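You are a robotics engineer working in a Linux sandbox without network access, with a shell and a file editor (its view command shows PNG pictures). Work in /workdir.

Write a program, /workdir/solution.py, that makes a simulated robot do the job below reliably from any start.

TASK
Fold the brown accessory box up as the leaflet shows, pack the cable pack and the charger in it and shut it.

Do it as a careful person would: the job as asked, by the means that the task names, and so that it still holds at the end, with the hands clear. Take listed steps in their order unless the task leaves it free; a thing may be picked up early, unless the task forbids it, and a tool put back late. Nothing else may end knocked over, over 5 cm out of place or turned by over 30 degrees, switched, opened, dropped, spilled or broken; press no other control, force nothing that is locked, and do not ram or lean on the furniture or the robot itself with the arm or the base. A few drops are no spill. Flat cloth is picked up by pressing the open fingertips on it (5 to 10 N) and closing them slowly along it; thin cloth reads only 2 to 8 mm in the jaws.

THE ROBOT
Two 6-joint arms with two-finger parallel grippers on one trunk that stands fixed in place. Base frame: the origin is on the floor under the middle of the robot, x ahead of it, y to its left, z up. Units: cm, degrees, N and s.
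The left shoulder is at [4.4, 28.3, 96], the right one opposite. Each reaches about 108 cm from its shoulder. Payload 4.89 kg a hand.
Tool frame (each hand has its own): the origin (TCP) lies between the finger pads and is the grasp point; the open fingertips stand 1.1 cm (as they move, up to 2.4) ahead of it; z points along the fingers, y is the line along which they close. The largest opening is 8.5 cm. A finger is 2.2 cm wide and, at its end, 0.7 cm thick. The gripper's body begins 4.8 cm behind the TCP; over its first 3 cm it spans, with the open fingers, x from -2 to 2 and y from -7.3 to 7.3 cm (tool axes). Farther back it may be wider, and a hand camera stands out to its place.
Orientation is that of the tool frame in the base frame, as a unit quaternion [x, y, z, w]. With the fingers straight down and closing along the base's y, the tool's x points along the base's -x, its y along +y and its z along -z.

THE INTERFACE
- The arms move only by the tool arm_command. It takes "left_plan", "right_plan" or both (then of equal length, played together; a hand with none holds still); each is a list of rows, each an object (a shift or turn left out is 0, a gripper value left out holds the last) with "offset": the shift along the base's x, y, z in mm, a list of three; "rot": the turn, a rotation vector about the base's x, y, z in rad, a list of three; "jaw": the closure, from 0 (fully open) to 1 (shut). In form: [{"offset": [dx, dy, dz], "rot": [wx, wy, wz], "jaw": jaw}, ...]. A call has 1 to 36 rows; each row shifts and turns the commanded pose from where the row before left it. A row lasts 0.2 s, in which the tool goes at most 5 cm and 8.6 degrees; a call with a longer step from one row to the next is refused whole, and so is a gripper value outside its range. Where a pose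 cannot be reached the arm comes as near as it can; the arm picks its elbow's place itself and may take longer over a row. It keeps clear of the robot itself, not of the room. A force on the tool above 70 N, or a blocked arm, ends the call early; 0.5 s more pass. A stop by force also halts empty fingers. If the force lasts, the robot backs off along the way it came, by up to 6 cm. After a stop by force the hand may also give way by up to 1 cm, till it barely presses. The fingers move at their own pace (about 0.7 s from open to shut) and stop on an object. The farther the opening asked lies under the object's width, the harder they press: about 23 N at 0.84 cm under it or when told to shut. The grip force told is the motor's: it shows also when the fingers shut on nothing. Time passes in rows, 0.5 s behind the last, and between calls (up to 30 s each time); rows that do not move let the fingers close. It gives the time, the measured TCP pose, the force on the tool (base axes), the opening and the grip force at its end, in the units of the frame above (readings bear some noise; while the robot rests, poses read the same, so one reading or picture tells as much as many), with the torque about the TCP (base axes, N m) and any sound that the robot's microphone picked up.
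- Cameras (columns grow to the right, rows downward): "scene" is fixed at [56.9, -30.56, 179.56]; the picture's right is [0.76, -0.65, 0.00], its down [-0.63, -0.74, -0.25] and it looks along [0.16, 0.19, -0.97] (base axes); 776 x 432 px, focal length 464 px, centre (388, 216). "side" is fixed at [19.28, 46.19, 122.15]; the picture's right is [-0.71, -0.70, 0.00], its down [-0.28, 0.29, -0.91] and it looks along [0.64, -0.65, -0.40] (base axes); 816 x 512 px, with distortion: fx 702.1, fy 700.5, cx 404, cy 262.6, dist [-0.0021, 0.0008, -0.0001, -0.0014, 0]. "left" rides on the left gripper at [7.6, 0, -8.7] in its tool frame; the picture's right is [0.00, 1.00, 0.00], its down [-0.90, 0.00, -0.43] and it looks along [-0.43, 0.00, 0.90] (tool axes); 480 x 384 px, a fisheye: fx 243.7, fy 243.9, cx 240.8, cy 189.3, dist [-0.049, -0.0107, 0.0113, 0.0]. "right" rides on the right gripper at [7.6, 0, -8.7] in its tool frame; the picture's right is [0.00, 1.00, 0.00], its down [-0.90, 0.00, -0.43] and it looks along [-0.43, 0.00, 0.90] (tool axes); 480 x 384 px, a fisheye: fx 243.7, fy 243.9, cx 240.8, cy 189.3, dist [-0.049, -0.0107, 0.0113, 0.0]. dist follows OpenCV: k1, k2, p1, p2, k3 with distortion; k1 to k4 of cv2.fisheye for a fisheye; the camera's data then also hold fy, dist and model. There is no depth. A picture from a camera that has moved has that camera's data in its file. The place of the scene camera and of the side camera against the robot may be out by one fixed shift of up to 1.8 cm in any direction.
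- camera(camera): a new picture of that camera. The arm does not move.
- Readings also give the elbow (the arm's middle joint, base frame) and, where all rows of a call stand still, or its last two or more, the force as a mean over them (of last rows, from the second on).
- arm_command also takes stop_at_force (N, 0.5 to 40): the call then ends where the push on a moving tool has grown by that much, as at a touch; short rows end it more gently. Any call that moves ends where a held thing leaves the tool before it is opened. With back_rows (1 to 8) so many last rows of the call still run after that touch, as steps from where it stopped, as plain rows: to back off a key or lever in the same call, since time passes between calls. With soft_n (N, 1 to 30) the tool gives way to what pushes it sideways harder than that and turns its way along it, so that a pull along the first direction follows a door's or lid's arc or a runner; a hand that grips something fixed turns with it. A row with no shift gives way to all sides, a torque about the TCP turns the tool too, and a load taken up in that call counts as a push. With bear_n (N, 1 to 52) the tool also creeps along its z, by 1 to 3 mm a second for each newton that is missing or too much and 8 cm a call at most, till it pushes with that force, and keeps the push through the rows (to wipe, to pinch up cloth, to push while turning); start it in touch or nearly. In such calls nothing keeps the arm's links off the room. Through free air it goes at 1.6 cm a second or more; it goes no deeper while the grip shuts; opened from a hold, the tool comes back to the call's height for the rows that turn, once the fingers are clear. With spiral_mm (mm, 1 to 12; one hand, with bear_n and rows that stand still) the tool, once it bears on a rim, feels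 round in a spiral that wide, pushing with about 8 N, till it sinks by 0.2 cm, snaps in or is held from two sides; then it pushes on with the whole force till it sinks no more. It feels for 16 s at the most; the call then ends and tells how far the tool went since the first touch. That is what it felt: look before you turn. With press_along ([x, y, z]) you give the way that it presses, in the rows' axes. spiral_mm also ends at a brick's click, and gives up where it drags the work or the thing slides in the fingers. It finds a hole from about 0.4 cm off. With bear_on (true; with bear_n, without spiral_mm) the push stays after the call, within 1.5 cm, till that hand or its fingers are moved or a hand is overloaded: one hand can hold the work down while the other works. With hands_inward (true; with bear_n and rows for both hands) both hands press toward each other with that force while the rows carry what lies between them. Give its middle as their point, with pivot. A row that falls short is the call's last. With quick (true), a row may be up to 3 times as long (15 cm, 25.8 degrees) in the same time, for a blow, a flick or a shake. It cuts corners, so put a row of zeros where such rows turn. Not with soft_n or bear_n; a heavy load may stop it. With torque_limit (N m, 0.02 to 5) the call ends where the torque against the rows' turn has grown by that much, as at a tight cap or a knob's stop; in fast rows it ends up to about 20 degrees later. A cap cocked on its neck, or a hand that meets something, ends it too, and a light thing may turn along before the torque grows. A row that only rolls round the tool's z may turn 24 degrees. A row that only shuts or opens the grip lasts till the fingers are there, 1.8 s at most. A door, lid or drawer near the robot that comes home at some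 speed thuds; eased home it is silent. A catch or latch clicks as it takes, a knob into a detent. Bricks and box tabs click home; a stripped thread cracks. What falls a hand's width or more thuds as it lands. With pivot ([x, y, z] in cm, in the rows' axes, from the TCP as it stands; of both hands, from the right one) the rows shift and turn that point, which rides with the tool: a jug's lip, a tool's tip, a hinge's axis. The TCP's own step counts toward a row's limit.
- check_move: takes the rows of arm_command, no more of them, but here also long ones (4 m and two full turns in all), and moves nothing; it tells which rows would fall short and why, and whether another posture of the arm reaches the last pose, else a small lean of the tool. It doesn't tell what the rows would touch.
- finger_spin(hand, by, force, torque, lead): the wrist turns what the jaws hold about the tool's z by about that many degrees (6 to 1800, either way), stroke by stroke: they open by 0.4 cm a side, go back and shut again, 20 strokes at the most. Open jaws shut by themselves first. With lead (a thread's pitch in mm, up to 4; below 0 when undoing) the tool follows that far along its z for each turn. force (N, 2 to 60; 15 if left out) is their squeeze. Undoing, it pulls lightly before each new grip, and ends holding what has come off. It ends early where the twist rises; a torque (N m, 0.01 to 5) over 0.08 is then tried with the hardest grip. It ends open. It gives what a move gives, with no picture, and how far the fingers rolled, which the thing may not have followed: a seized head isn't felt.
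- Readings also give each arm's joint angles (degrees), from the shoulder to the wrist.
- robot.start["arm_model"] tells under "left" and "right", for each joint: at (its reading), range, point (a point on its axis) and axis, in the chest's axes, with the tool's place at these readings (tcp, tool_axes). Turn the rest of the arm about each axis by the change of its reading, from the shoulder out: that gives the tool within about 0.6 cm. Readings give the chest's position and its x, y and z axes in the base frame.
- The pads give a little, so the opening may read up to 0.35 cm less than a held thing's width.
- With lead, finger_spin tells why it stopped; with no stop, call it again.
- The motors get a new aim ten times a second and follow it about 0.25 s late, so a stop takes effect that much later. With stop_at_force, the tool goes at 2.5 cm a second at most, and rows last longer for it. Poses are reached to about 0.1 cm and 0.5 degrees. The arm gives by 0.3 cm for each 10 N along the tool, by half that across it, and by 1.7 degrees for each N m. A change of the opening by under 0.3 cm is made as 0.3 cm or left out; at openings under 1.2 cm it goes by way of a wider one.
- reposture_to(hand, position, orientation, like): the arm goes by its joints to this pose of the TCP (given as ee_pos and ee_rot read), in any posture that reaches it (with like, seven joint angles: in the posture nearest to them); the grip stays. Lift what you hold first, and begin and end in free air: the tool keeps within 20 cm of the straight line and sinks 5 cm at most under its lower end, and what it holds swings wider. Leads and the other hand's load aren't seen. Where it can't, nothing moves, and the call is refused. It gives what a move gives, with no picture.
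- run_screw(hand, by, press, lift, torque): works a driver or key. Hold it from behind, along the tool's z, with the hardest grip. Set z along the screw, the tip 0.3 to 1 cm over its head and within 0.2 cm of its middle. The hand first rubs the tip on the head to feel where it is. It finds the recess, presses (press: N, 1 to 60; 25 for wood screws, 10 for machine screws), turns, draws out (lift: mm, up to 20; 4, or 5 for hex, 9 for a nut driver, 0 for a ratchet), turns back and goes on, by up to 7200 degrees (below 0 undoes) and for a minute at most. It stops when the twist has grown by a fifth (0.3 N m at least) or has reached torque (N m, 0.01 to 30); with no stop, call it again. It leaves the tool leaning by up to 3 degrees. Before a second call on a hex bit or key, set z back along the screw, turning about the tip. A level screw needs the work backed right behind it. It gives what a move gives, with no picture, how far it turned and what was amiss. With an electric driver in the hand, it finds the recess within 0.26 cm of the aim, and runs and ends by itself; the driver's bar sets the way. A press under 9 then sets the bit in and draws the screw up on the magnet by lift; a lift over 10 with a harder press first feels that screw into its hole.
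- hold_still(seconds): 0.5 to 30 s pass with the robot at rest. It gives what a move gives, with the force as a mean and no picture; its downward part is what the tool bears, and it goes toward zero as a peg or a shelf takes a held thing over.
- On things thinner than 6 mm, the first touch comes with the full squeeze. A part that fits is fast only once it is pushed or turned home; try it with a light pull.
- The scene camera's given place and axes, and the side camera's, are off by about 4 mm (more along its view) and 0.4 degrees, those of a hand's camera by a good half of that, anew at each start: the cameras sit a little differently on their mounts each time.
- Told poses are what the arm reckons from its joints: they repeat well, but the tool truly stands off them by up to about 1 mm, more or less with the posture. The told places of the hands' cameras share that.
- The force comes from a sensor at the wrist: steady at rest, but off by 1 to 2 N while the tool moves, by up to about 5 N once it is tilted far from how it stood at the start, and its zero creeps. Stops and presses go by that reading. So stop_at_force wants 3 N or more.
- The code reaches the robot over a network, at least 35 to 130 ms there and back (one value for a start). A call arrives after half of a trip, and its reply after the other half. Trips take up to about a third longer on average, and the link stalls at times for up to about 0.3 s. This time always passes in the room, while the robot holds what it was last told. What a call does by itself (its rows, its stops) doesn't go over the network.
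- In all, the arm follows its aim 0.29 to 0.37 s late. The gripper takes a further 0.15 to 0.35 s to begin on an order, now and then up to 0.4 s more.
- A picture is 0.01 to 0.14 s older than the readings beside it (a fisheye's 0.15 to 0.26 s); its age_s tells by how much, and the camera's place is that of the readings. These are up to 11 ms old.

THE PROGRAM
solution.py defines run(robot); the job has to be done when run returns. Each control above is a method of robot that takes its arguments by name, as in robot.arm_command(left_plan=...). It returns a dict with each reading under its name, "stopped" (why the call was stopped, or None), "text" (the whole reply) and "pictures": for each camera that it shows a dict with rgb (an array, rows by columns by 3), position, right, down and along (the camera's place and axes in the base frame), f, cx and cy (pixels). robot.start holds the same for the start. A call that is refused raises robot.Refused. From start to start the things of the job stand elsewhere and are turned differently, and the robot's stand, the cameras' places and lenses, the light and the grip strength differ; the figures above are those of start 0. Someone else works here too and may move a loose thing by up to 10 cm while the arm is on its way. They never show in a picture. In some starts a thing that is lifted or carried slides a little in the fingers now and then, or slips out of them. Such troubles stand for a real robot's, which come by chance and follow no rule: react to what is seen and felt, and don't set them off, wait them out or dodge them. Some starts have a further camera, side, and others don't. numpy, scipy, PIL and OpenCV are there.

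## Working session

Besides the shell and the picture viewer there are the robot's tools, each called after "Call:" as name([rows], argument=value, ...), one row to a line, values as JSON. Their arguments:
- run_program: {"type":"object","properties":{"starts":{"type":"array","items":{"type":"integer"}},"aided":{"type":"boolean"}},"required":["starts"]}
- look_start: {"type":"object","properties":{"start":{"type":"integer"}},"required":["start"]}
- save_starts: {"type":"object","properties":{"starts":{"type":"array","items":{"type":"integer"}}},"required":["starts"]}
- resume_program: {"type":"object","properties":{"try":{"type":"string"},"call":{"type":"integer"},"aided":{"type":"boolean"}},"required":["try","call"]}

Start 0 reads:
time_s: 0.0
left_ee_pos: [58.33, 22.57, 102.63]
left_ee_rot: [0.0, 1.0, 0.0, 0.0]
left_ft_force: [0.0, 0.0, 0.0]
left_wrist_torque: [0.0, 0.0, 0.0]
left_grip_width: 8.51
left_finger_force: 0.1
left_joint angles: [6.4, 8.9, 0.0, 97.6, 106.5, 90.0, 6.4]
left_elbow: [12.5, 40.59, 137.98]
right_ee_pos: [59.28, -36.46, 101.48]
right_ee_rot: [0.0, 1.0, -0.002, 0.001]
right_ft_force: [0.0, 0.0, 0.0]
right_wrist_torque: [0.0, 0.0, 0.0]
right_grip_width: 8.51
right_finger_force: 0.1
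right_joint angles: [-8.5, 6.4, 0.0, 102.3, 108.8, 90.2, -8.5]
right_elbow: [10.78, -42.0, 138.2]
chest position: [-0.01, -0.0, 96.01]
chest axes: [[1.0, -0.0002, 0.0], [0.0002, 1.0, 0.0], [0.0, 0.0, 1.0]]
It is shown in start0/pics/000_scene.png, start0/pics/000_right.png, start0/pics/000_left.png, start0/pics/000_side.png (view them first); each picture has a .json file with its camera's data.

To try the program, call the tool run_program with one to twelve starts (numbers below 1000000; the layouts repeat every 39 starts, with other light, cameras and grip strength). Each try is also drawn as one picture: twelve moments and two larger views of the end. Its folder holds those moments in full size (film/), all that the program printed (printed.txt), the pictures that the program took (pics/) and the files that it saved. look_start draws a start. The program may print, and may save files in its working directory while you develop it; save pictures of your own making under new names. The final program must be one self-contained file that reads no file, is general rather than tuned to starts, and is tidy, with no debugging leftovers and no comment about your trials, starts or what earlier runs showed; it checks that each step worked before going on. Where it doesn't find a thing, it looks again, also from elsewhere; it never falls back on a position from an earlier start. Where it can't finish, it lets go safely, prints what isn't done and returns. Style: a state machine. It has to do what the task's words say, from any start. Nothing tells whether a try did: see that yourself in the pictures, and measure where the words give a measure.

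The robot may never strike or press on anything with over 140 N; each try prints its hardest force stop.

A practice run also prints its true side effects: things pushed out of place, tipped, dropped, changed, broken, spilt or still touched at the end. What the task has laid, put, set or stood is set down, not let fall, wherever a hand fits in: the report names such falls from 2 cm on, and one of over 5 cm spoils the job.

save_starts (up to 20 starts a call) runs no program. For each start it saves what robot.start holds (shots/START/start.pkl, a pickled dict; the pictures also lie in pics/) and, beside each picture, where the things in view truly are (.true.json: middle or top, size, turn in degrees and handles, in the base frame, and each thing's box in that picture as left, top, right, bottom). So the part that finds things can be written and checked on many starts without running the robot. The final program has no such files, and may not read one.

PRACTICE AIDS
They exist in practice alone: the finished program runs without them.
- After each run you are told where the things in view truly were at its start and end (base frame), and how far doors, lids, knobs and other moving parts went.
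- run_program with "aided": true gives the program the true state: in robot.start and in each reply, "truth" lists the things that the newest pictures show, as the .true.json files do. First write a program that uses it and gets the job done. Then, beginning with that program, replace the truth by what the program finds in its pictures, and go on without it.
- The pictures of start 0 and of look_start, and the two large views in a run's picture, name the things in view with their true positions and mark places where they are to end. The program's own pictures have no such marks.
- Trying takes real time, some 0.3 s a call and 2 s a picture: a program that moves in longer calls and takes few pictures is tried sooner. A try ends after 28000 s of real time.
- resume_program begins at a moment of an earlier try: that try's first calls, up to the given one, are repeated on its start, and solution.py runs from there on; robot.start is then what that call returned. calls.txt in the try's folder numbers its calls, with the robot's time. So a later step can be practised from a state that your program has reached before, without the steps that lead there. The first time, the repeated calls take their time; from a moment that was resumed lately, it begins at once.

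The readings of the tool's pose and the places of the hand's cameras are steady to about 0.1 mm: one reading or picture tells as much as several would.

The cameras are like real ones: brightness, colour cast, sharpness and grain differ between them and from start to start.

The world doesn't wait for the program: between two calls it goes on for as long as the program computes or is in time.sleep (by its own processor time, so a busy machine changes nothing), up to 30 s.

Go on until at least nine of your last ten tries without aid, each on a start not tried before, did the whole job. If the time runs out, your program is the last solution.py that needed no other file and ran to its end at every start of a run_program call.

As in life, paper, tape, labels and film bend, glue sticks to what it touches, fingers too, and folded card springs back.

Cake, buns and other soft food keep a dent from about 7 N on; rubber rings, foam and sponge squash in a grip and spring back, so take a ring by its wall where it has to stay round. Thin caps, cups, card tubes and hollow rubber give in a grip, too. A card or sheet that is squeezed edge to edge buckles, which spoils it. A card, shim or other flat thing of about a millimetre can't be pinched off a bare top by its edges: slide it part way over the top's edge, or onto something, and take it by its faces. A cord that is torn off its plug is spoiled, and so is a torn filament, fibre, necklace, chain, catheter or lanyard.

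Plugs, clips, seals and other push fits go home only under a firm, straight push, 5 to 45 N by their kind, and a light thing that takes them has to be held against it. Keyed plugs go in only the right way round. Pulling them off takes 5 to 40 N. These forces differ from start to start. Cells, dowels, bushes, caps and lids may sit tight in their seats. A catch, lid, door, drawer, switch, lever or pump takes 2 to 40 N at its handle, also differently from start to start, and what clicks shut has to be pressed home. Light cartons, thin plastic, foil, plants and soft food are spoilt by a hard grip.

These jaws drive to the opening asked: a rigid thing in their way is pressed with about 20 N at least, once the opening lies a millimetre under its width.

```bash
cd /workdir; ls -laR . | head -60; cat start0/pics/*.json
```

```text
.:
total 16
drwxr-xr-x  4 agent agent 4096 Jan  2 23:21 .
drwxr-xr-x 22 root  root  4096 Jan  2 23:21 ..
drwxr-xr-x  2 agent agent 4096 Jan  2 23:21 pics
drwxr-xr-x  3 agent agent 4096 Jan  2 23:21 start0

./pics:
total 8
drwxr-xr-x 2 agent agent 4096 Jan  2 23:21 .
drwxr-xr-x 4 agent agent 4096 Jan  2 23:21 ..

./start0:
total 12
drwxr-xr-x 3 agent agent 4096 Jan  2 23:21 .
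drwxr-xr-x 4 agent agent 4096 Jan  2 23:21 ..
drwxr-xr-x 2 agent agent 4096 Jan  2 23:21 pics

./start0/pics:
total 1548
drwxr-xr-x 2 agent agent   4096 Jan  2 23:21 .
drwxr-xr-x 3 agent agent   4096 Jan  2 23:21 ..
-rw-r--r-- 1 agent agent    266 Jan  1  1970 000_left.json
-rw-r--r-- 1 agent agent 259366 Jan  1  1970 000_left.png
-rw-r--r-- 1 agent agent    269 Jan  1  1970 000_right.json
-rw-r--r-- 1 agent agent 261637 Jan  1  1970 000_right.png
-rw-r--r-- 1 agent agent    196 Jan  1  1970 000_scene.json
-rw-r--r-- 1 agent agent 478589 Jan  1  1970 000_scene.png
-rw-r--r-- 1 agent agent    277 Jan  1  1970 000_side.json
-rw-r--r-- 1 agent agent 552971 Jan  1  1970 000_side.png
{"position": [50.71, 22.48, 111.27], "right": [-0.0002, 1.0, -0.0022], "down": [0.903, 0.0012, 0.4296], "along": [0.4296, -0.0019, -0.903], "f": 243.7, "cx": 240.8, "cy": 189.3, "fy": 243.9, "dist": [-0.049, -0.0107, 0.0113, 0.0], "model": "fisheye", "age_s": 0.188}{"position": [51.65, -36.52, 110.19], "right": [-0.0012, 1.0, -0.0046], "down": [0.9026, 0.0031, 0.4306], "along": [0.4306, -0.0037, -0.9026], "f": 243.7, "cx": 240.8, "cy": 189.3, "fy": 243.9, "dist": [-0.049, -0.0107, 0.0113, 0.0], "model": "fisheye", "age_s": 0.179}{"position": [56.9, -30.56, 179.56], "right": [0.7626, -0.6469, 0.0], "down": [-0.6271, -0.7392, -0.2456], "along": [0.1589, 0.1873, -0.9694], "f": 464.5, "cx": 388.0, "cy": 216.0, "age_s": 0.033}{"position": [19.28, 46.19, 122.15], "right": [-0.7114, -0.7028, 0.0], "down": [-0.2841, 0.2876, -0.9146], "along": [0.6428, -0.6507, -0.4043], "f": 702.1, "cx": 404.0, "cy": 262.6, "fy": 700.5, "dist": [-0.0021, 0.0008, -0.0001, -0.0014, 0], "model": "radial", "age_s": 0.044}
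```

View /workdir/start0/pics/000_scene.png

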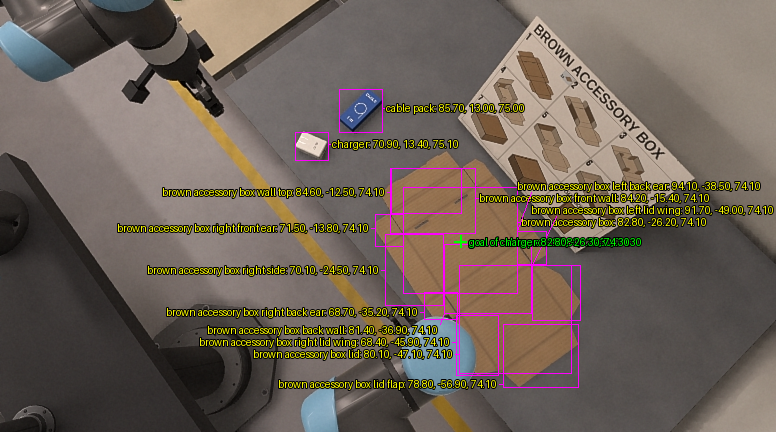

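View /workdir/start0/pics/000_right.png

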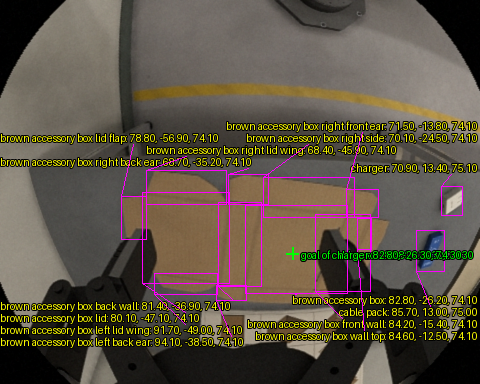

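View /workdir/start0/pics/000_left.png

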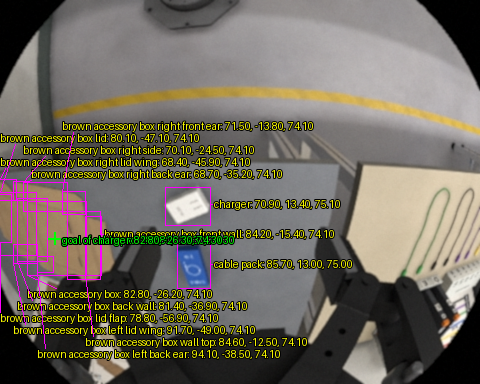

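View /workdir/start0/pics/000_side.png

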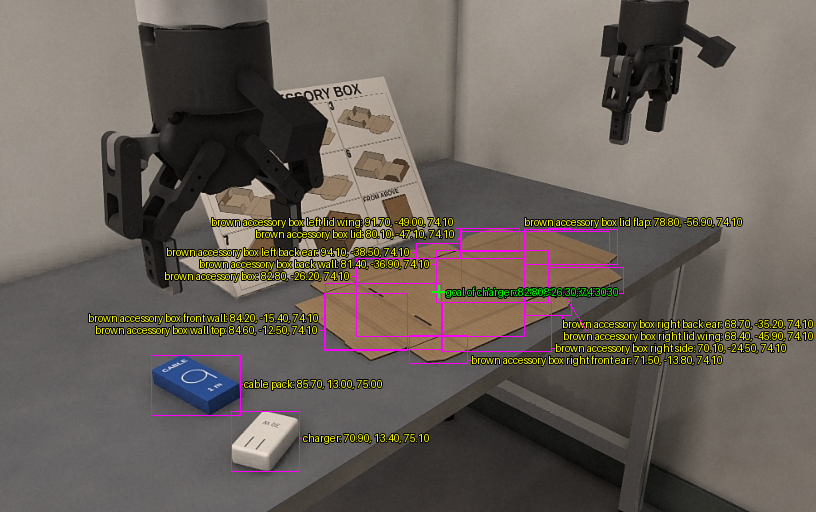

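Call:
save_starts(starts=[0,1,2,3,4,5,6,7,8,9,10,11,12,13,14,15,16,17,18,19])

```text
shots/0: start.pkl, pics/000_scene.true.json, pics/000_right.true.json, pics/000_left.true.json, pics/000_side.true.json
shots/1: start.pkl, pics/000_scene.true.json, pics/000_right.true.json, pics/000_left.true.json, pics/000_side.true.json
shots/2: start.pkl, pics/000_scene.true.json, pics/000_right.true.json, pics/000_left.true.json, pics/000_side.true.json
shots/3: start.pkl, pics/000_scene.true.json, pics/000_right.true.json, pics/000_left.true.json, pics/000_side.true.json
shots/4: start.pkl, pics/000_scene.true.json, pics/000_right.true.json, pics/000_left.true.json, pics/000_side.true.json
shots/5: start.pkl, pics/000_scene.true.json, pics/000_right.true.json, pics/000_left.true.json, pics/000_side.true.json
shots/6: start.pkl, pics/000_scene.true.json, pics/000_right.true.json, pics/000_left.true.json, pics/000_side.true.json
shots/7: start.pkl, pics/000_scene.true.json, pics/000_right.true.json, pics/000_left.true.json, pics/000_side.true.json
shots/8: start.pkl, pics/000_scene.true.json, pics/000_right.true.json, pics/000_left.true.json, pics/000_side.true.json
shots/9: start.pkl, pics/000_scene.true.json, pics/000_right.true.json, pics/000_left.true.json, pics/000_side.true.json
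shots/10: start.pkl, pics/000_scene.true.json, pics/000_right.true.json, pics/000_left.true.json, pics/000_side.true.json
shots/11: start.pkl, pics/000_scene.true.json, pics/000_right.true.json, pics/000_left.true.json, pics/000_side.true.json
shots/12: start.pkl, pics/000_scene.true.json, pics/000_right.true.json, pics/000_left.true.json, pics/000_side.true.json
shots/13: start.pkl, pics/000_scene.true.json, pics/000_right.true.json, pics/000_left.true.json, pics/000_side.true.json
shots/14: start.pkl, pics/000_scene.true.json, pics/000_right.true.json, pics/000_left.true.json, pics/000_side.true.json
shots/15: start.pkl, pics/000_scene.true.json, pics/000_right.true.json, pics/000_left.true.json, pics/000_side.true.json
shots/16: start.pkl, pics/000_scene.true.json, pics/000_right.true.json, pics/000_left.true.json, pics/000_side.true.json
shots/17: start.pkl, pics/000_scene.true.json, pics/000_right.true.json, pics/000_left.true.json, pics/000_side.true.json
shots/18: start.pkl, pics/000_scene.true.json, pics/000_right.true.json, pics/000_left.true.json, pics/000_side.true.json
shots/19: start.pkl, pics/000_scene.true.json, pics/000_right.true.json, pics/000_left.true.json, pics/000_side.true.json
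```

```bash
cd /workdir; ls -R shots/0; cat shots/0/pics/*scene.true.json; nproc; free -g; python -c "import mujoco" ; pip list 2>/dev/null
```

```text
shots/0:
pics
start.pkl

shots/0/pics:
000_left.json
000_left.png
000_left.true.json
000_right.json
000_right.png
000_right.true.json
000_scene.json
000_scene.png
000_scene.true.json
000_side.json
000_side.png
000_side.true.json
{"time_s": 0.0, "things": [{"name": "brown accessory box", "centre": [82.8, -26.2, 74.1], "size": [20.3, 16.3, 0.3], "yaw": 173.0, "tilt": 0, "foot_top_z": [74.0, 74.3], "box": [403, 187, 517, 293]}, {"name": "cable pack", "centre": [85.7, 13.0, 75.0], "size": [4.5, 10.5, 2.0], "yaw": -83.0, "tilt": 0, "foot_top_z": [74.0, 76.0], "box": [339, 89, 382, 132]}, {"name": "brown accessory box inside", "top": [82.8, -26.3, 74.3], "size": [17.6, 12.6], "yaw": 173.0}, {"name": "charger", "centre": [70.9, 13.4, 75.1], "size": [4.4, 6.6, 2.3], "yaw": 25.0, "tilt": 0, "foot_top_z": [74.0, 76.3], "box": [295, 132, 328, 160]}, {"name": "brown accessory box right back ear", "centre": [68.7, -35.2, 74.1], "handles": [[68.9, -37.5, 74.1]], "moves": "turns", "axis": [-0.99, 0.13, 0.0], "pivot": [69.1, -32.2, 74.1], "now": 0.0, "shut_open": [90.0, 0.0], "box": [424, 292, 457, 319]}, {"name": "brown accessory box right lid wing", "centre": [68.4, -45.9, 74.1], "handles": [[66.6, -46.9, 74.1]], "moves": "turns", "axis": [0.13, 0.99, 0.0], "pivot": [70.5, -45.9, 74.1], "now": 0.0, "shut_open": [90.0, 0.0], "box": [456, 315, 498, 375]}, {"name": "brown accessory box right side", "centre": [70.1, -24.5, 74.1], "moves": "turns", "axis": [0.13, 0.99, 0.0], "pivot": [72.8, -24.8, 74.1], "now": 0.0, "shut_open": [90.0, 0.0], "box": [385, 234, 443, 305]}, {"name": "brown accessory box back wall", "centre": [81.4, -36.9, 74.1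], "moves": "turns", "axis": [-0.99, 0.13, 0.0], "pivot": [81.8, -34.3, 74.1], "now": -0.0, "shut_open": [90.0, 0.0], "box": [444, 244, 531, 313]}, {"name": "brown accessory box lid", "centre": [80.1, -47.1, 74.1], "moves": "turns", "axis": [-0.99, 0.13, 0.0], "pivot": [81.1, -39.5, 74.1], "now": 0.0, "shut_open": [90.0, 0.0], "box": [459, 265, 571, 373]}, {"name": "brown accessory box right front ear", "centre": [71.5, -13.8, 74.1], "handles": [[72.2, -11.6, 74.1]], "moves": "turns", "axis": [0.99, -0.13, 0.0], "pivot": [71.1, -16.7, 74.1], "now": -0.0, "shut_open": [90.0, 0.0], "box": [375, 214, 403, 246]}, {"name": "brown accessory box lid flap", "centre": [78.8, -56.9, 74.1], "handles": [[78.6, -58.3, 74.1]], "moves": "turns", "axis": [-0.99, 0.13, 0.0], "pivot": [79.1, -54.7, 74.1], "now": 0.0, "shut_open": [90.0, 0.0], "box": [503, 324, 578, 387]}, {"name": "brown accessory box front wall", "centre": [84.2, -15.4, 74.1], "moves": "turns", "axis": [0.99, -0.13, 0.0], "pivot": [83.9, -18.1, 74.1], "now": -0.0, "shut_open": [90.0, 0.0], "box": [390, 168, 475, 233]}, {"name": "brown accessory box left lid wing", "centre": [91.7, -49.0, 74.1], "handles": [[93.2, -50.4, 74.1]], "moves": "turns", "axis": [-0.13, -0.99, 0.0], "pivot": [89.7, -48.4, 74.1], "now": 0.0, "shut_open": [90.0, 0.0], "box": [532, 265, 580, 320]}, {"name": "brown accessory box wall top", "centre": [84.6, -12.5, 74.1], "moves": "turns", "axis": [0.99, -0.13, 0.0], "pivot": [84.6, -12.8, 74.1], "now": -0.0, "shut_open": [90.0, 0.0], "box": [391, 168, 461, 213]}, {"name": "brown accessory box left back ear", "centre": [94.1, -38.5, 74.1], "handles": [[92.8, -40.6, 74.1]], "moves": "turns", "axis": [-0.99, 0.13, 0.0], "pivot": [94.6, -35.6, 74.1], "now": 0.0, "shut_open": [90.0, 0.0], "box": [517, 231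, 546, 264]}]}2
               total        used        free      shared  buff/cache   available
Mem:               3           0           3           0           0           3
Swap:              0           0           0
```

```bash
cd /workdir; python -c "import mujoco; print(mujoco.__version__)"; which python; python --version; python -c "
import pickle
d=pickle.load(open('shots/0/start.pkl','rb'))
for k,v in d.items():
    if k!='pictures': print(k, v)
for k,v in d['pictures'].items(): print(k, {a:(b if a!='rgb' else b.shape) for a,b in v.items()})
"; python -c "
import pkgutil; print([m.name for m in pkgutil.iter_modules() if 'site-packages' in str(m.module_finder)])"
```

```text
3.10.0
/bin/python
Python 3.13.15
stopped None
text time_s: 0.0
left_ee_pos: [58.33, 22.57, 102.63]
left_ee_rot: [0.0, 1.0, 0.0, 0.0]
left_ft_force: [0.0, 0.0, 0.0]
left_wrist_torque: [0.0, 0.0, 0.0]
left_grip_width: 8.51
left_finger_force: 0.1
left_joint angles: [6.4, 8.9, 0.0, 97.6, 106.5, 90.0, 6.4]
left_elbow: [12.5, 40.59, 137.98]
right_ee_pos: [59.28, -36.46, 101.48]
right_ee_rot: [0.0, 1.0, -0.002, 0.001]
right_ft_force: [0.0, 0.0, 0.0]
right_wrist_torque: [0.0, 0.0, 0.0]
right_grip_width: 8.51
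right_finger_force: 0.1
right_joint angles: [-8.5, 6.4, 0.0, 102.3, 108.8, 90.2, -8.5]
right_elbow: [10.78, -42.0, 138.2]
chest position: [-0.01, -0.0, 96.01]
chest axes: [[1.0, -0.0002, 0.0], [0.0002, 1.0, 0.0], [0.0, 0.0, 1.0]]
time_s 0.0
left_ee_pos [58.33, 22.57, 102.63]
left_ee_rot [0.0, 1.0, 0.0, 0.0]
left_ft_force [0.0, 0.0, 0.0]
left_wrist_torque [0.0, 0.0, 0.0]
left_grip_width 8.51
left_finger_force 0.1
left_joint angles [6.4, 8.9, 0.0, 97.6, 106.5, 90.0, 6.4]
left_elbow [12.5, 40.59, 137.98]
right_ee_pos [59.28, -36.46, 101.48]
right_ee_rot [0.0, 1.0, -0.002, 0.001]
right_ft_force [0.0, 0.0, 0.0]
right_wrist_torque [0.0, 0.0, 0.0]
right_grip_width 8.51
right_finger_force 0.1
right_joint angles [-8.5, 6.4, 0.0, 102.3, 108.8, 90.2, -8.5]
right_elbow [10.78, -42.0, 138.2]
chest position [-0.01, -0.0, 96.01]
chest axes [[1.0, -0.0002, 0.0], [0.0002, 1.0, 0.0], [0.0, 0.0, 1.0]]
arm_model {'left': {'at': [6.44, 8.93, 0.0, 97.59, 106.51, 89.97, 6.45], 'range': [[-170.0, 170.0], [-95.0, 112.0], [0.0, 0.0], [2.0, 164.0], [-66.0, 273.0], [-170.0, 170.0], [-175.0, 175.0]], 'point': [[6.0, 42.0, 0.0], [4.45, 28.29, 0.0], [4.45, 28.29, 0.0], [12.48, 40.56, 41.98], [49.82, 36.35, 30.83], [48.4, 23.73, 30.83], [58.33, 22.6, 20.83]], 'axis': [[0.0, 0.0, -1.0], [0.1122, 0.9937, 0.0], [0.0, 0.0, 0.0], [0.1122, 0.9937, 0.0], [-0.1122, -0.9937, 0.0], [0.9937, -0.1122, -0.0002], [0.0003, 0.0006, 1.0]], 'slides': [False, False, False, False, False, False, False], 'tcp': [58.33, 22.59, 6.63], 'tool_axes': [[-1.0, 0.0, 0.0003], [0.0, 1.0, -0.0006], [-0.0003, -0.0006, -1.0]]}, 'right': {'at': [-8.46, 6.41, 0.0, 102.32, 108.8, 90.16, -8.49], 'range': [[-170.0, 170.0], [-95.0, 112.0], [0.0, 0.0], [2.0, 164.0], [-66.0, 273.0], [-170.0, 170.0], [-175.0, 175.0]], 'point': [[6.0, -42.0, 0.0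], [8.03, -28.35, 0.0], [8.03, -28.35, 0.0], [10.79, -42.01, 42.23], [47.52, -47.46, 29.65], [49.38, -34.9, 29.65], [59.28, -36.4, 19.67]], 'axis': [[0.0, 0.0, 1.0], [0.1471, 0.9891, 0.0], [0.0, 0.0, 0.0], [0.1471, 0.9891, 0.0], [-0.1471, -0.9891, 0.0], [-0.9891, 0.1471, -0.0014], [0.0009, -0.003, -1.0]], 'slides': [False, False, False, False, False, False, False], 'tcp': [59.3, -36.45, 5.46], 'tool_axes': [[-1.0, -0.0006, -0.0009], [-0.0006, 1.0, -0.003], [0.0009, -0.003, -1.0]]}}
scene {'position': array([ 56.9 , -30.56, 179.56]), 'right': array([ 0.7626, -0.6469,  0.    ]), 'down': array([-0.6271, -0.7392, -0.2456]), 'along': array([ 0.1589,  0.1873, -0.9694]), 'f': 464.5, 'cx': 388.0, 'cy': 216.0, 'age_s': 0.033, 'rgb': (432, 776, 3)}
right {'position': array([ 51.65, -36.52, 110.19]), 'right': array([-0.0012,  1.    , -0.0046]), 'down': array([0.9026, 0.0031, 0.4306]), 'along': array([ 0.4306, -0.0037, -0.9026]), 'f': 243.7, 'cx': 240.8, 'cy': 189.3, 'fy': 243.9, 'dist': array([-0.049 , -0.0107,  0.0113,  0.    ]), 'model': 'fisheye', 'age_s': 0.179, 'rgb': (384, 480, 3)}
left {'position': array([ 50.71,  22.48, 111.27]), 'right': array([-2.0e-04,  1.0e+00, -2.2e-03]), 'down': array([0.903 , 0.0012, 0.4296]), 'along': array([ 0.4296, -0.0019, -0.903 ]), 'f': 243.7, 'cx': 240.8, 'cy': 189.3, 'fy': 243.9, 'dist': array([-0.049 , -0.0107,  0.0113,  0.    ]), 'model': 'fisheye', 'age_s': 0.188, 'rgb': (384, 480, 3)}
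side {'position': array([ 19.28,  46.19, 122.15]), 'right': array([-0.7114, -0.7028,  0.    ]), 'down': array([-0.2841,  0.2876, -0.9146]), 'along': array([ 0.6428, -0.6507, -0.4043]), 'f': 702.1, 'cx': 404.0, 'cy': 262.6, 'fy': 700.5, 'dist': array([-0.0021,  0.0008, -0.0001, -0.0014,  0.    ]), 'model': 'radial', 'age_s': 0.044, 'rgb': (512, 816, 3)}
['OpenGL', 'PIL', 'absl', 'etils', 'fsspec', 'glfw', 'importlib_resources', 'mujoco', 'numpy', 'scipy', 'typing_extensions', 'zipp']
```

```bash
cd /workdir; mkdir -p v; python -c "
from PIL import Image
W=Image.new('RGB',(776*2,432*3))
for i in range(6):
    W.paste(Image.open(f'shots/{i}/pics/000_scene.png'),((i%2)*776,(i//2)*432))
W.save('v/a.png')
"
```

```text
(no output)
```

View /workdir/v/a.png

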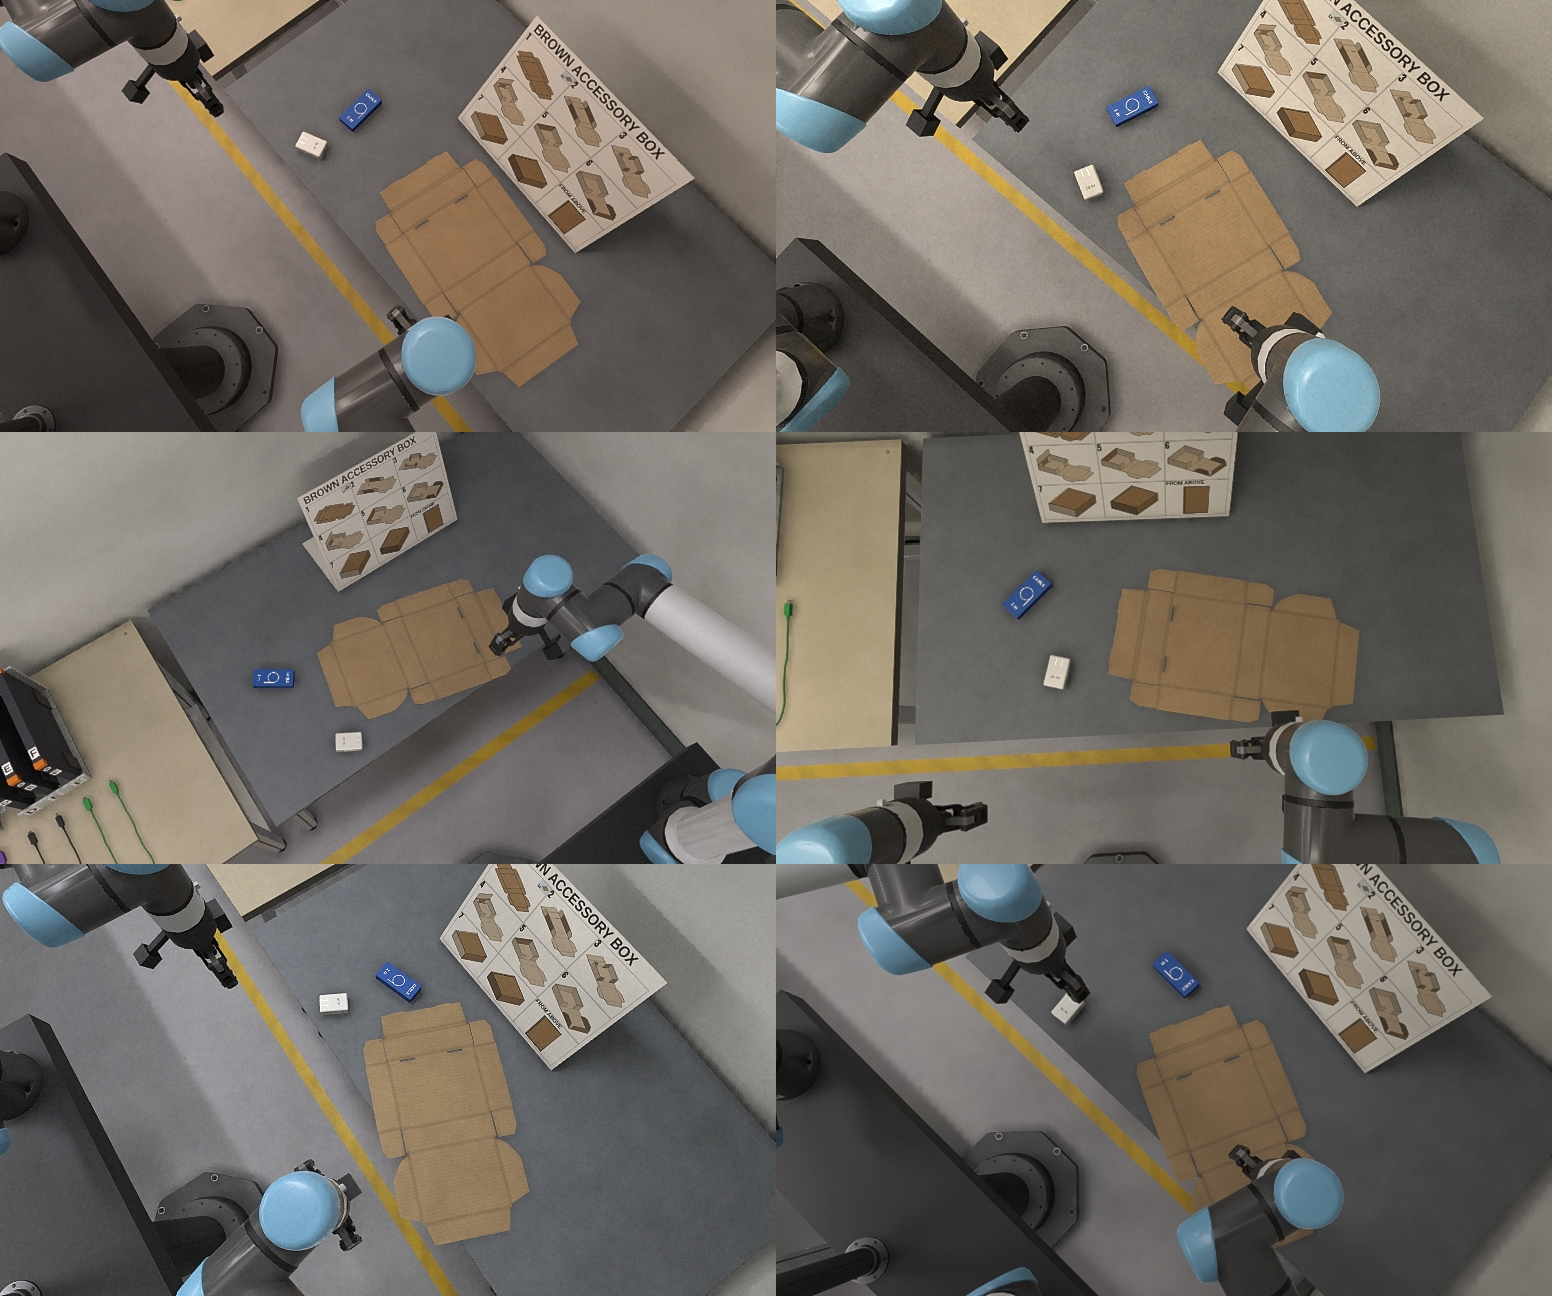

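Call:
save_starts(starts=[20,21,22,23,24,25,26,27,28,29,30,31,32,33,34,35,36,37,38])

```text
shots/20: start.pkl, pics/000_scene.true.json, pics/000_right.true.json, pics/000_left.true.json, pics/000_side.true.json
shots/21: start.pkl, pics/000_scene.true.json, pics/000_right.true.json, pics/000_left.true.json, pics/000_side.true.json
shots/22: start.pkl, pics/000_scene.true.json, pics/000_right.true.json, pics/000_left.true.json, pics/000_side.true.json
shots/23: start.pkl, pics/000_scene.true.json, pics/000_right.true.json, pics/000_left.true.json, pics/000_side.true.json
shots/24: start.pkl, pics/000_scene.true.json, pics/000_right.true.json, pics/000_left.true.json, pics/000_side.true.json
shots/25: start.pkl, pics/000_scene.true.json, pics/000_right.true.json, pics/000_left.true.json, pics/000_side.true.json
shots/26: start.pkl, pics/000_scene.true.json, pics/000_right.true.json, pics/000_left.true.json, pics/000_side.true.json
shots/27: start.pkl, pics/000_scene.true.json, pics/000_right.true.json, pics/000_left.true.json, pics/000_side.true.json
shots/28: start.pkl, pics/000_scene.true.json, pics/000_right.true.json, pics/000_left.true.json, pics/000_side.true.json
shots/29: start.pkl, pics/000_scene.true.json, pics/000_right.true.json, pics/000_left.true.json, pics/000_side.true.json
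shots/30: start.pkl, pics/000_scene.true.json, pics/000_right.true.json, pics/000_left.true.json, pics/000_side.true.json
shots/31: start.pkl, pics/000_scene.true.json, pics/000_right.true.json, pics/000_left.true.json, pics/000_side.true.json
shots/32: start.pkl, pics/000_scene.true.json, pics/000_right.true.json, pics/000_left.true.json, pics/000_side.true.json
shots/33: start.pkl, pics/000_scene.true.json, pics/000_right.true.json, pics/000_left.true.json, pics/000_side.true.json
shots/34: start.pkl, pics/000_scene.true.json, pics/000_right.true.json, pics/000_left.true.json, pics/000_side.true.json
shots/35: start.pkl, pics/000_scene.true.json, pics/000_right.true.json, pics/000_left.true.json, pics/000_side.true.json
shots/36: start.pkl, pics/000_scene.true.json, pics/000_right.true.json, pics/000_left.true.json, pics/000_side.true.json
shots/37: start.pkl, pics/000_scene.true.json, pics/000_right.true.json, pics/000_left.true.json, pics/000_side.true.json
shots/38: start.pkl, pics/000_scene.true.json, pics/000_right.true.json, pics/000_left.true.json, pics/000_side.true.json
```

```bash
cd /workdir; python -c "
from PIL import Image
W=Image.new('RGB',(816*2,512*3))
for i in range(6):
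    W.paste(Image.open(f'shots/{i+1}/pics/000_side.png'),((i%2)*816,(i//2)*512))
W.save('v/a.png')
im=Image.open('shots/0/pics/000_scene.png').crop((360,0,720,400)).resize((1440,1600),Image.LANCZOS); im.save('v/b.png')
"; python - <<'E'
import json,glob
names={}
for f in glob.glob('/workdir/shots/*/pics/*.true.json'):
    for t in json.load(open(f))['things']: names.setdefault(t['name'],[]).append((f,t))
for n,v in names.items(): print(n,len(v),v[0])
E
```

```text
brown accessory box 156 ('/workdir/shots/3/pics/000_side.true.json', {'name': 'brown accessory box', 'centre': [81.9, -26.9, 74.1], 'size': [20.3, 16.3, 0.3], 'yaw': 168.0, 'tilt': 0, 'foot_top_z': [74.0, 74.3], 'box': [368, 258, 539, 337]})
cable pack 156 ('/workdir/shots/3/pics/000_side.true.json', {'name': 'cable pack', 'centre': [94.5, 10.7, 75.0], 'size': [4.5, 10.5, 2.0], 'yaw': -136.0, 'tilt': 0, 'foot_top_z': [74.0, 76.0], 'box': [225, 393, 297, 478]})
brown accessory box inside 156 ('/workdir/shots/3/pics/000_side.true.json', {'name': 'brown accessory box inside', 'top': [81.9, -27.1, 74.3], 'size': [17.6, 12.6], 'yaw': 168.0})
charger 156 ('/workdir/shots/3/pics/000_side.true.json', {'name': 'charger', 'centre': [77.2, 4.5, 75.1], 'size': [4.4, 6.6, 2.3], 'yaw': -105.0, 'tilt': 0, 'foot_top_z': [74.0, 76.3], 'box': [397, 398, 469, 454]})
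brown accessory box right back ear 152 ('/workdir/shots/3/pics/000_side.true.json', {'name': 'brown accessory box right back ear', 'centre': [67.2, -34.9, 74.1], 'handles': [[67.2, -37.2, 74.1]], 'moves': 'turns', 'axis': [-0.98, 0.2, 0.0], 'pivot': [67.8, -32.0, 74.1], 'now': 0.0, 'shut_open': [90.0, 0.0], 'box': [540, 271, 578, 294]})
brown accessory box right lid wing 152 ('/workdir/shots/3/pics/000_side.true.json', {'name': 'brown accessory box right lid wing', 'centre': [66.1, -45.6, 74.1], 'handles': [[64.3, -46.5, 74.1]], 'moves': 'turns', 'axis': [0.2, 0.98, 0.0], 'pivot': [68.2, -45.7, 74.1], 'now': 0.0, 'shut_open': [90.0, 0.0], 'box': [548, 238, 595, 272]})
brown accessory box right side 156 ('/workdir/shots/3/pics/000_side.true.json', {'name': 'brown accessory box right side', 'centre': [69.4, -24.4, 74.1], 'moves': 'turns', 'axis': [0.2, 0.98, 0.0], 'pivot': [72.0, -24.9, 74.1], 'now': 0.0, 'shut_open': [90.0, 0.0], 'box': [500, 287, 572, 346]})
brown accessory box back wall 156 ('/workdir/shots/3/pics/000_side.true.json', {'name': 'brown accessory box back wall', 'centre': [79.8, -37.5, 74.1], 'moves': 'turns', 'axis': [-0.98, 0.2, 0.0], 'pivot': [80.3, -34.9, 74.1], 'now': -0.0, 'shut_open': [90.0, 0.0], 'box': [421, 246, 549, 286]})
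brown accessory box lid 148 ('/workdir/shots/3/pics/000_side.true.json', {'name': 'brown accessory box lid', 'centre': [77.7, -47.6, 74.1], 'moves': 'turns', 'axis': [-0.98, 0.2, 0.0], 'pivot': [79.2, -40.1, 74.1], 'now': 0.0, 'shut_open': [90.0, 0.0], 'box': [436, 217, 574, 271]})
brown accessory box right front ear 144 ('/workdir/shots/3/pics/000_side.true.json', {'name': 'brown accessory box right front ear', 'centre': [71.5, -13.8, 74.1], 'handles': [[72.4, -11.7, 74.1]], 'moves': 'turns', 'axis': [0.98, -0.2, 0.0], 'pivot': [70.9, -16.7, 74.1], 'now': -0.0, 'shut_open': [90.0, 0.0], 'box': [485, 335, 537, 367]})
brown accessory box lid flap 136 ('/workdir/shots/3/pics/000_side.true.json', {'name': 'brown accessory box lid flap', 'centre': [75.8, -57.3, 74.1], 'handles': [[75.5, -58.7, 74.1]], 'moves': 'turns', 'axis': [-0.98, 0.2, 0.0], 'pivot': [76.2, -55.1, 74.1], 'now': 0.0, 'shut_open': [90.0, 0.0], 'box': [475, 210, 571, 236]})
brown accessory box front wall 120 ('/workdir/shots/3/pics/000_side.true.json', {'name': 'brown accessory box front wall', 'centre': [84.1, -16.3, 74.1], 'moves': 'turns', 'axis': [0.98, -0.2, 0.0], 'pivot': [83.6, -18.9, 74.1], 'now': -0.0, 'shut_open': [90.0, 0.0], 'box': [348, 301, 499, 357]})
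brown accessory box left back ear 116 ('/workdir/shots/3/pics/000_side.true.json', {'name': 'brown accessory box left back ear', 'centre': [92.3, -40.0, 74.1], 'handles': [[90.8, -42.0, 74.1]], 'moves': 'turns', 'axis': [-0.98, 0.2, 0.0], 'pivot': [93.0, -37.1, 74.1], 'now': 0.0, 'shut_open': [90.0, 0.0], 'box': [392, 240, 433, 258]})
brown accessory box wall top 112 ('/workdir/shots/3/pics/000_side.true.json', {'name': 'brown accessory box wall top', 'centre': [84.7, -13.4, 74.1], 'moves': 'turns', 'axis': [0.98, -0.2, 0.0], 'pivot': [84.6, -13.7, 74.1], 'now': -0.0, 'shut_open': [90.0, 0.0], 'box': [349, 317, 482, 358]})
brown accessory box left lid wing 112 ('/workdir/shots/3/pics/000_side.true.json', {'name': 'brown accessory box left lid wing', 'centre': [89.2, -50.3, 74.1], 'handles': [[90.5, -51.8, 74.1]], 'moves': 'turns', 'axis': [-0.2, -0.98, 0.0], 'pivot': [87.2, -49.6, 74.1], 'now': 0.0, 'shut_open': [90.0, 0.0], 'box': [427, 216, 470, 246]})
brown accessory box left side 96 ('/workdir/shots/3/pics/000_side.true.json', {'name': 'brown accessory box left side', 'centre': [94.5, -29.5, 74.1], 'moves': 'turns', 'axis': [-0.2, -0.98, 0.0], 'pivot': [91.9, -28.9, 74.1], 'now': 0.0, 'shut_open': [90.0, 0.0], 'box': [339, 252, 419, 300]})
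brown accessory box inner wall 88 ('/workdir/shots/23/pics/000_side.true.json', {'name': 'brown accessory box inner wall', 'centre': [80.0, 7.9, 74.1], 'handles': [[80.8, 9.6, 74.1]], 'moves': 'turns', 'axis': [0.92, -0.4, 0.0], 'pivot': [79.0, 5.5, 74.1], 'now': -0.0, 'shut_open': [90.0, 0.0], 'box': [295, 308, 382, 388]})
brown accessory box left front ear 12 ('/workdir/shots/2/pics/000_side.true.json', {'name': 'brown accessory box left front ear', 'centre': [60.0, -29.5, 74.1], 'handles': [[60.5, -32.0, 74.1]], 'moves': 'turns', 'axis': [-0.97, 0.24, 0.0], 'pivot': [60.7, -26.6, 74.1], 'now': -0.0, 'shut_open': [90.0, 0.0], 'box': [464, 379, 518, 413]})
leaflet 4 ('/workdir/shots/6/pics/000_side.true.json', {'name': 'leaflet', 'centre': [98.4, -25.9, 87.3], 'size': [42.0, 19.3, 26.5], 'yaw': -86.0, 'tilt': 0, 'foot_top_z': [74.0, 100.5], 'box': [116, 66, 398, 325]})
```

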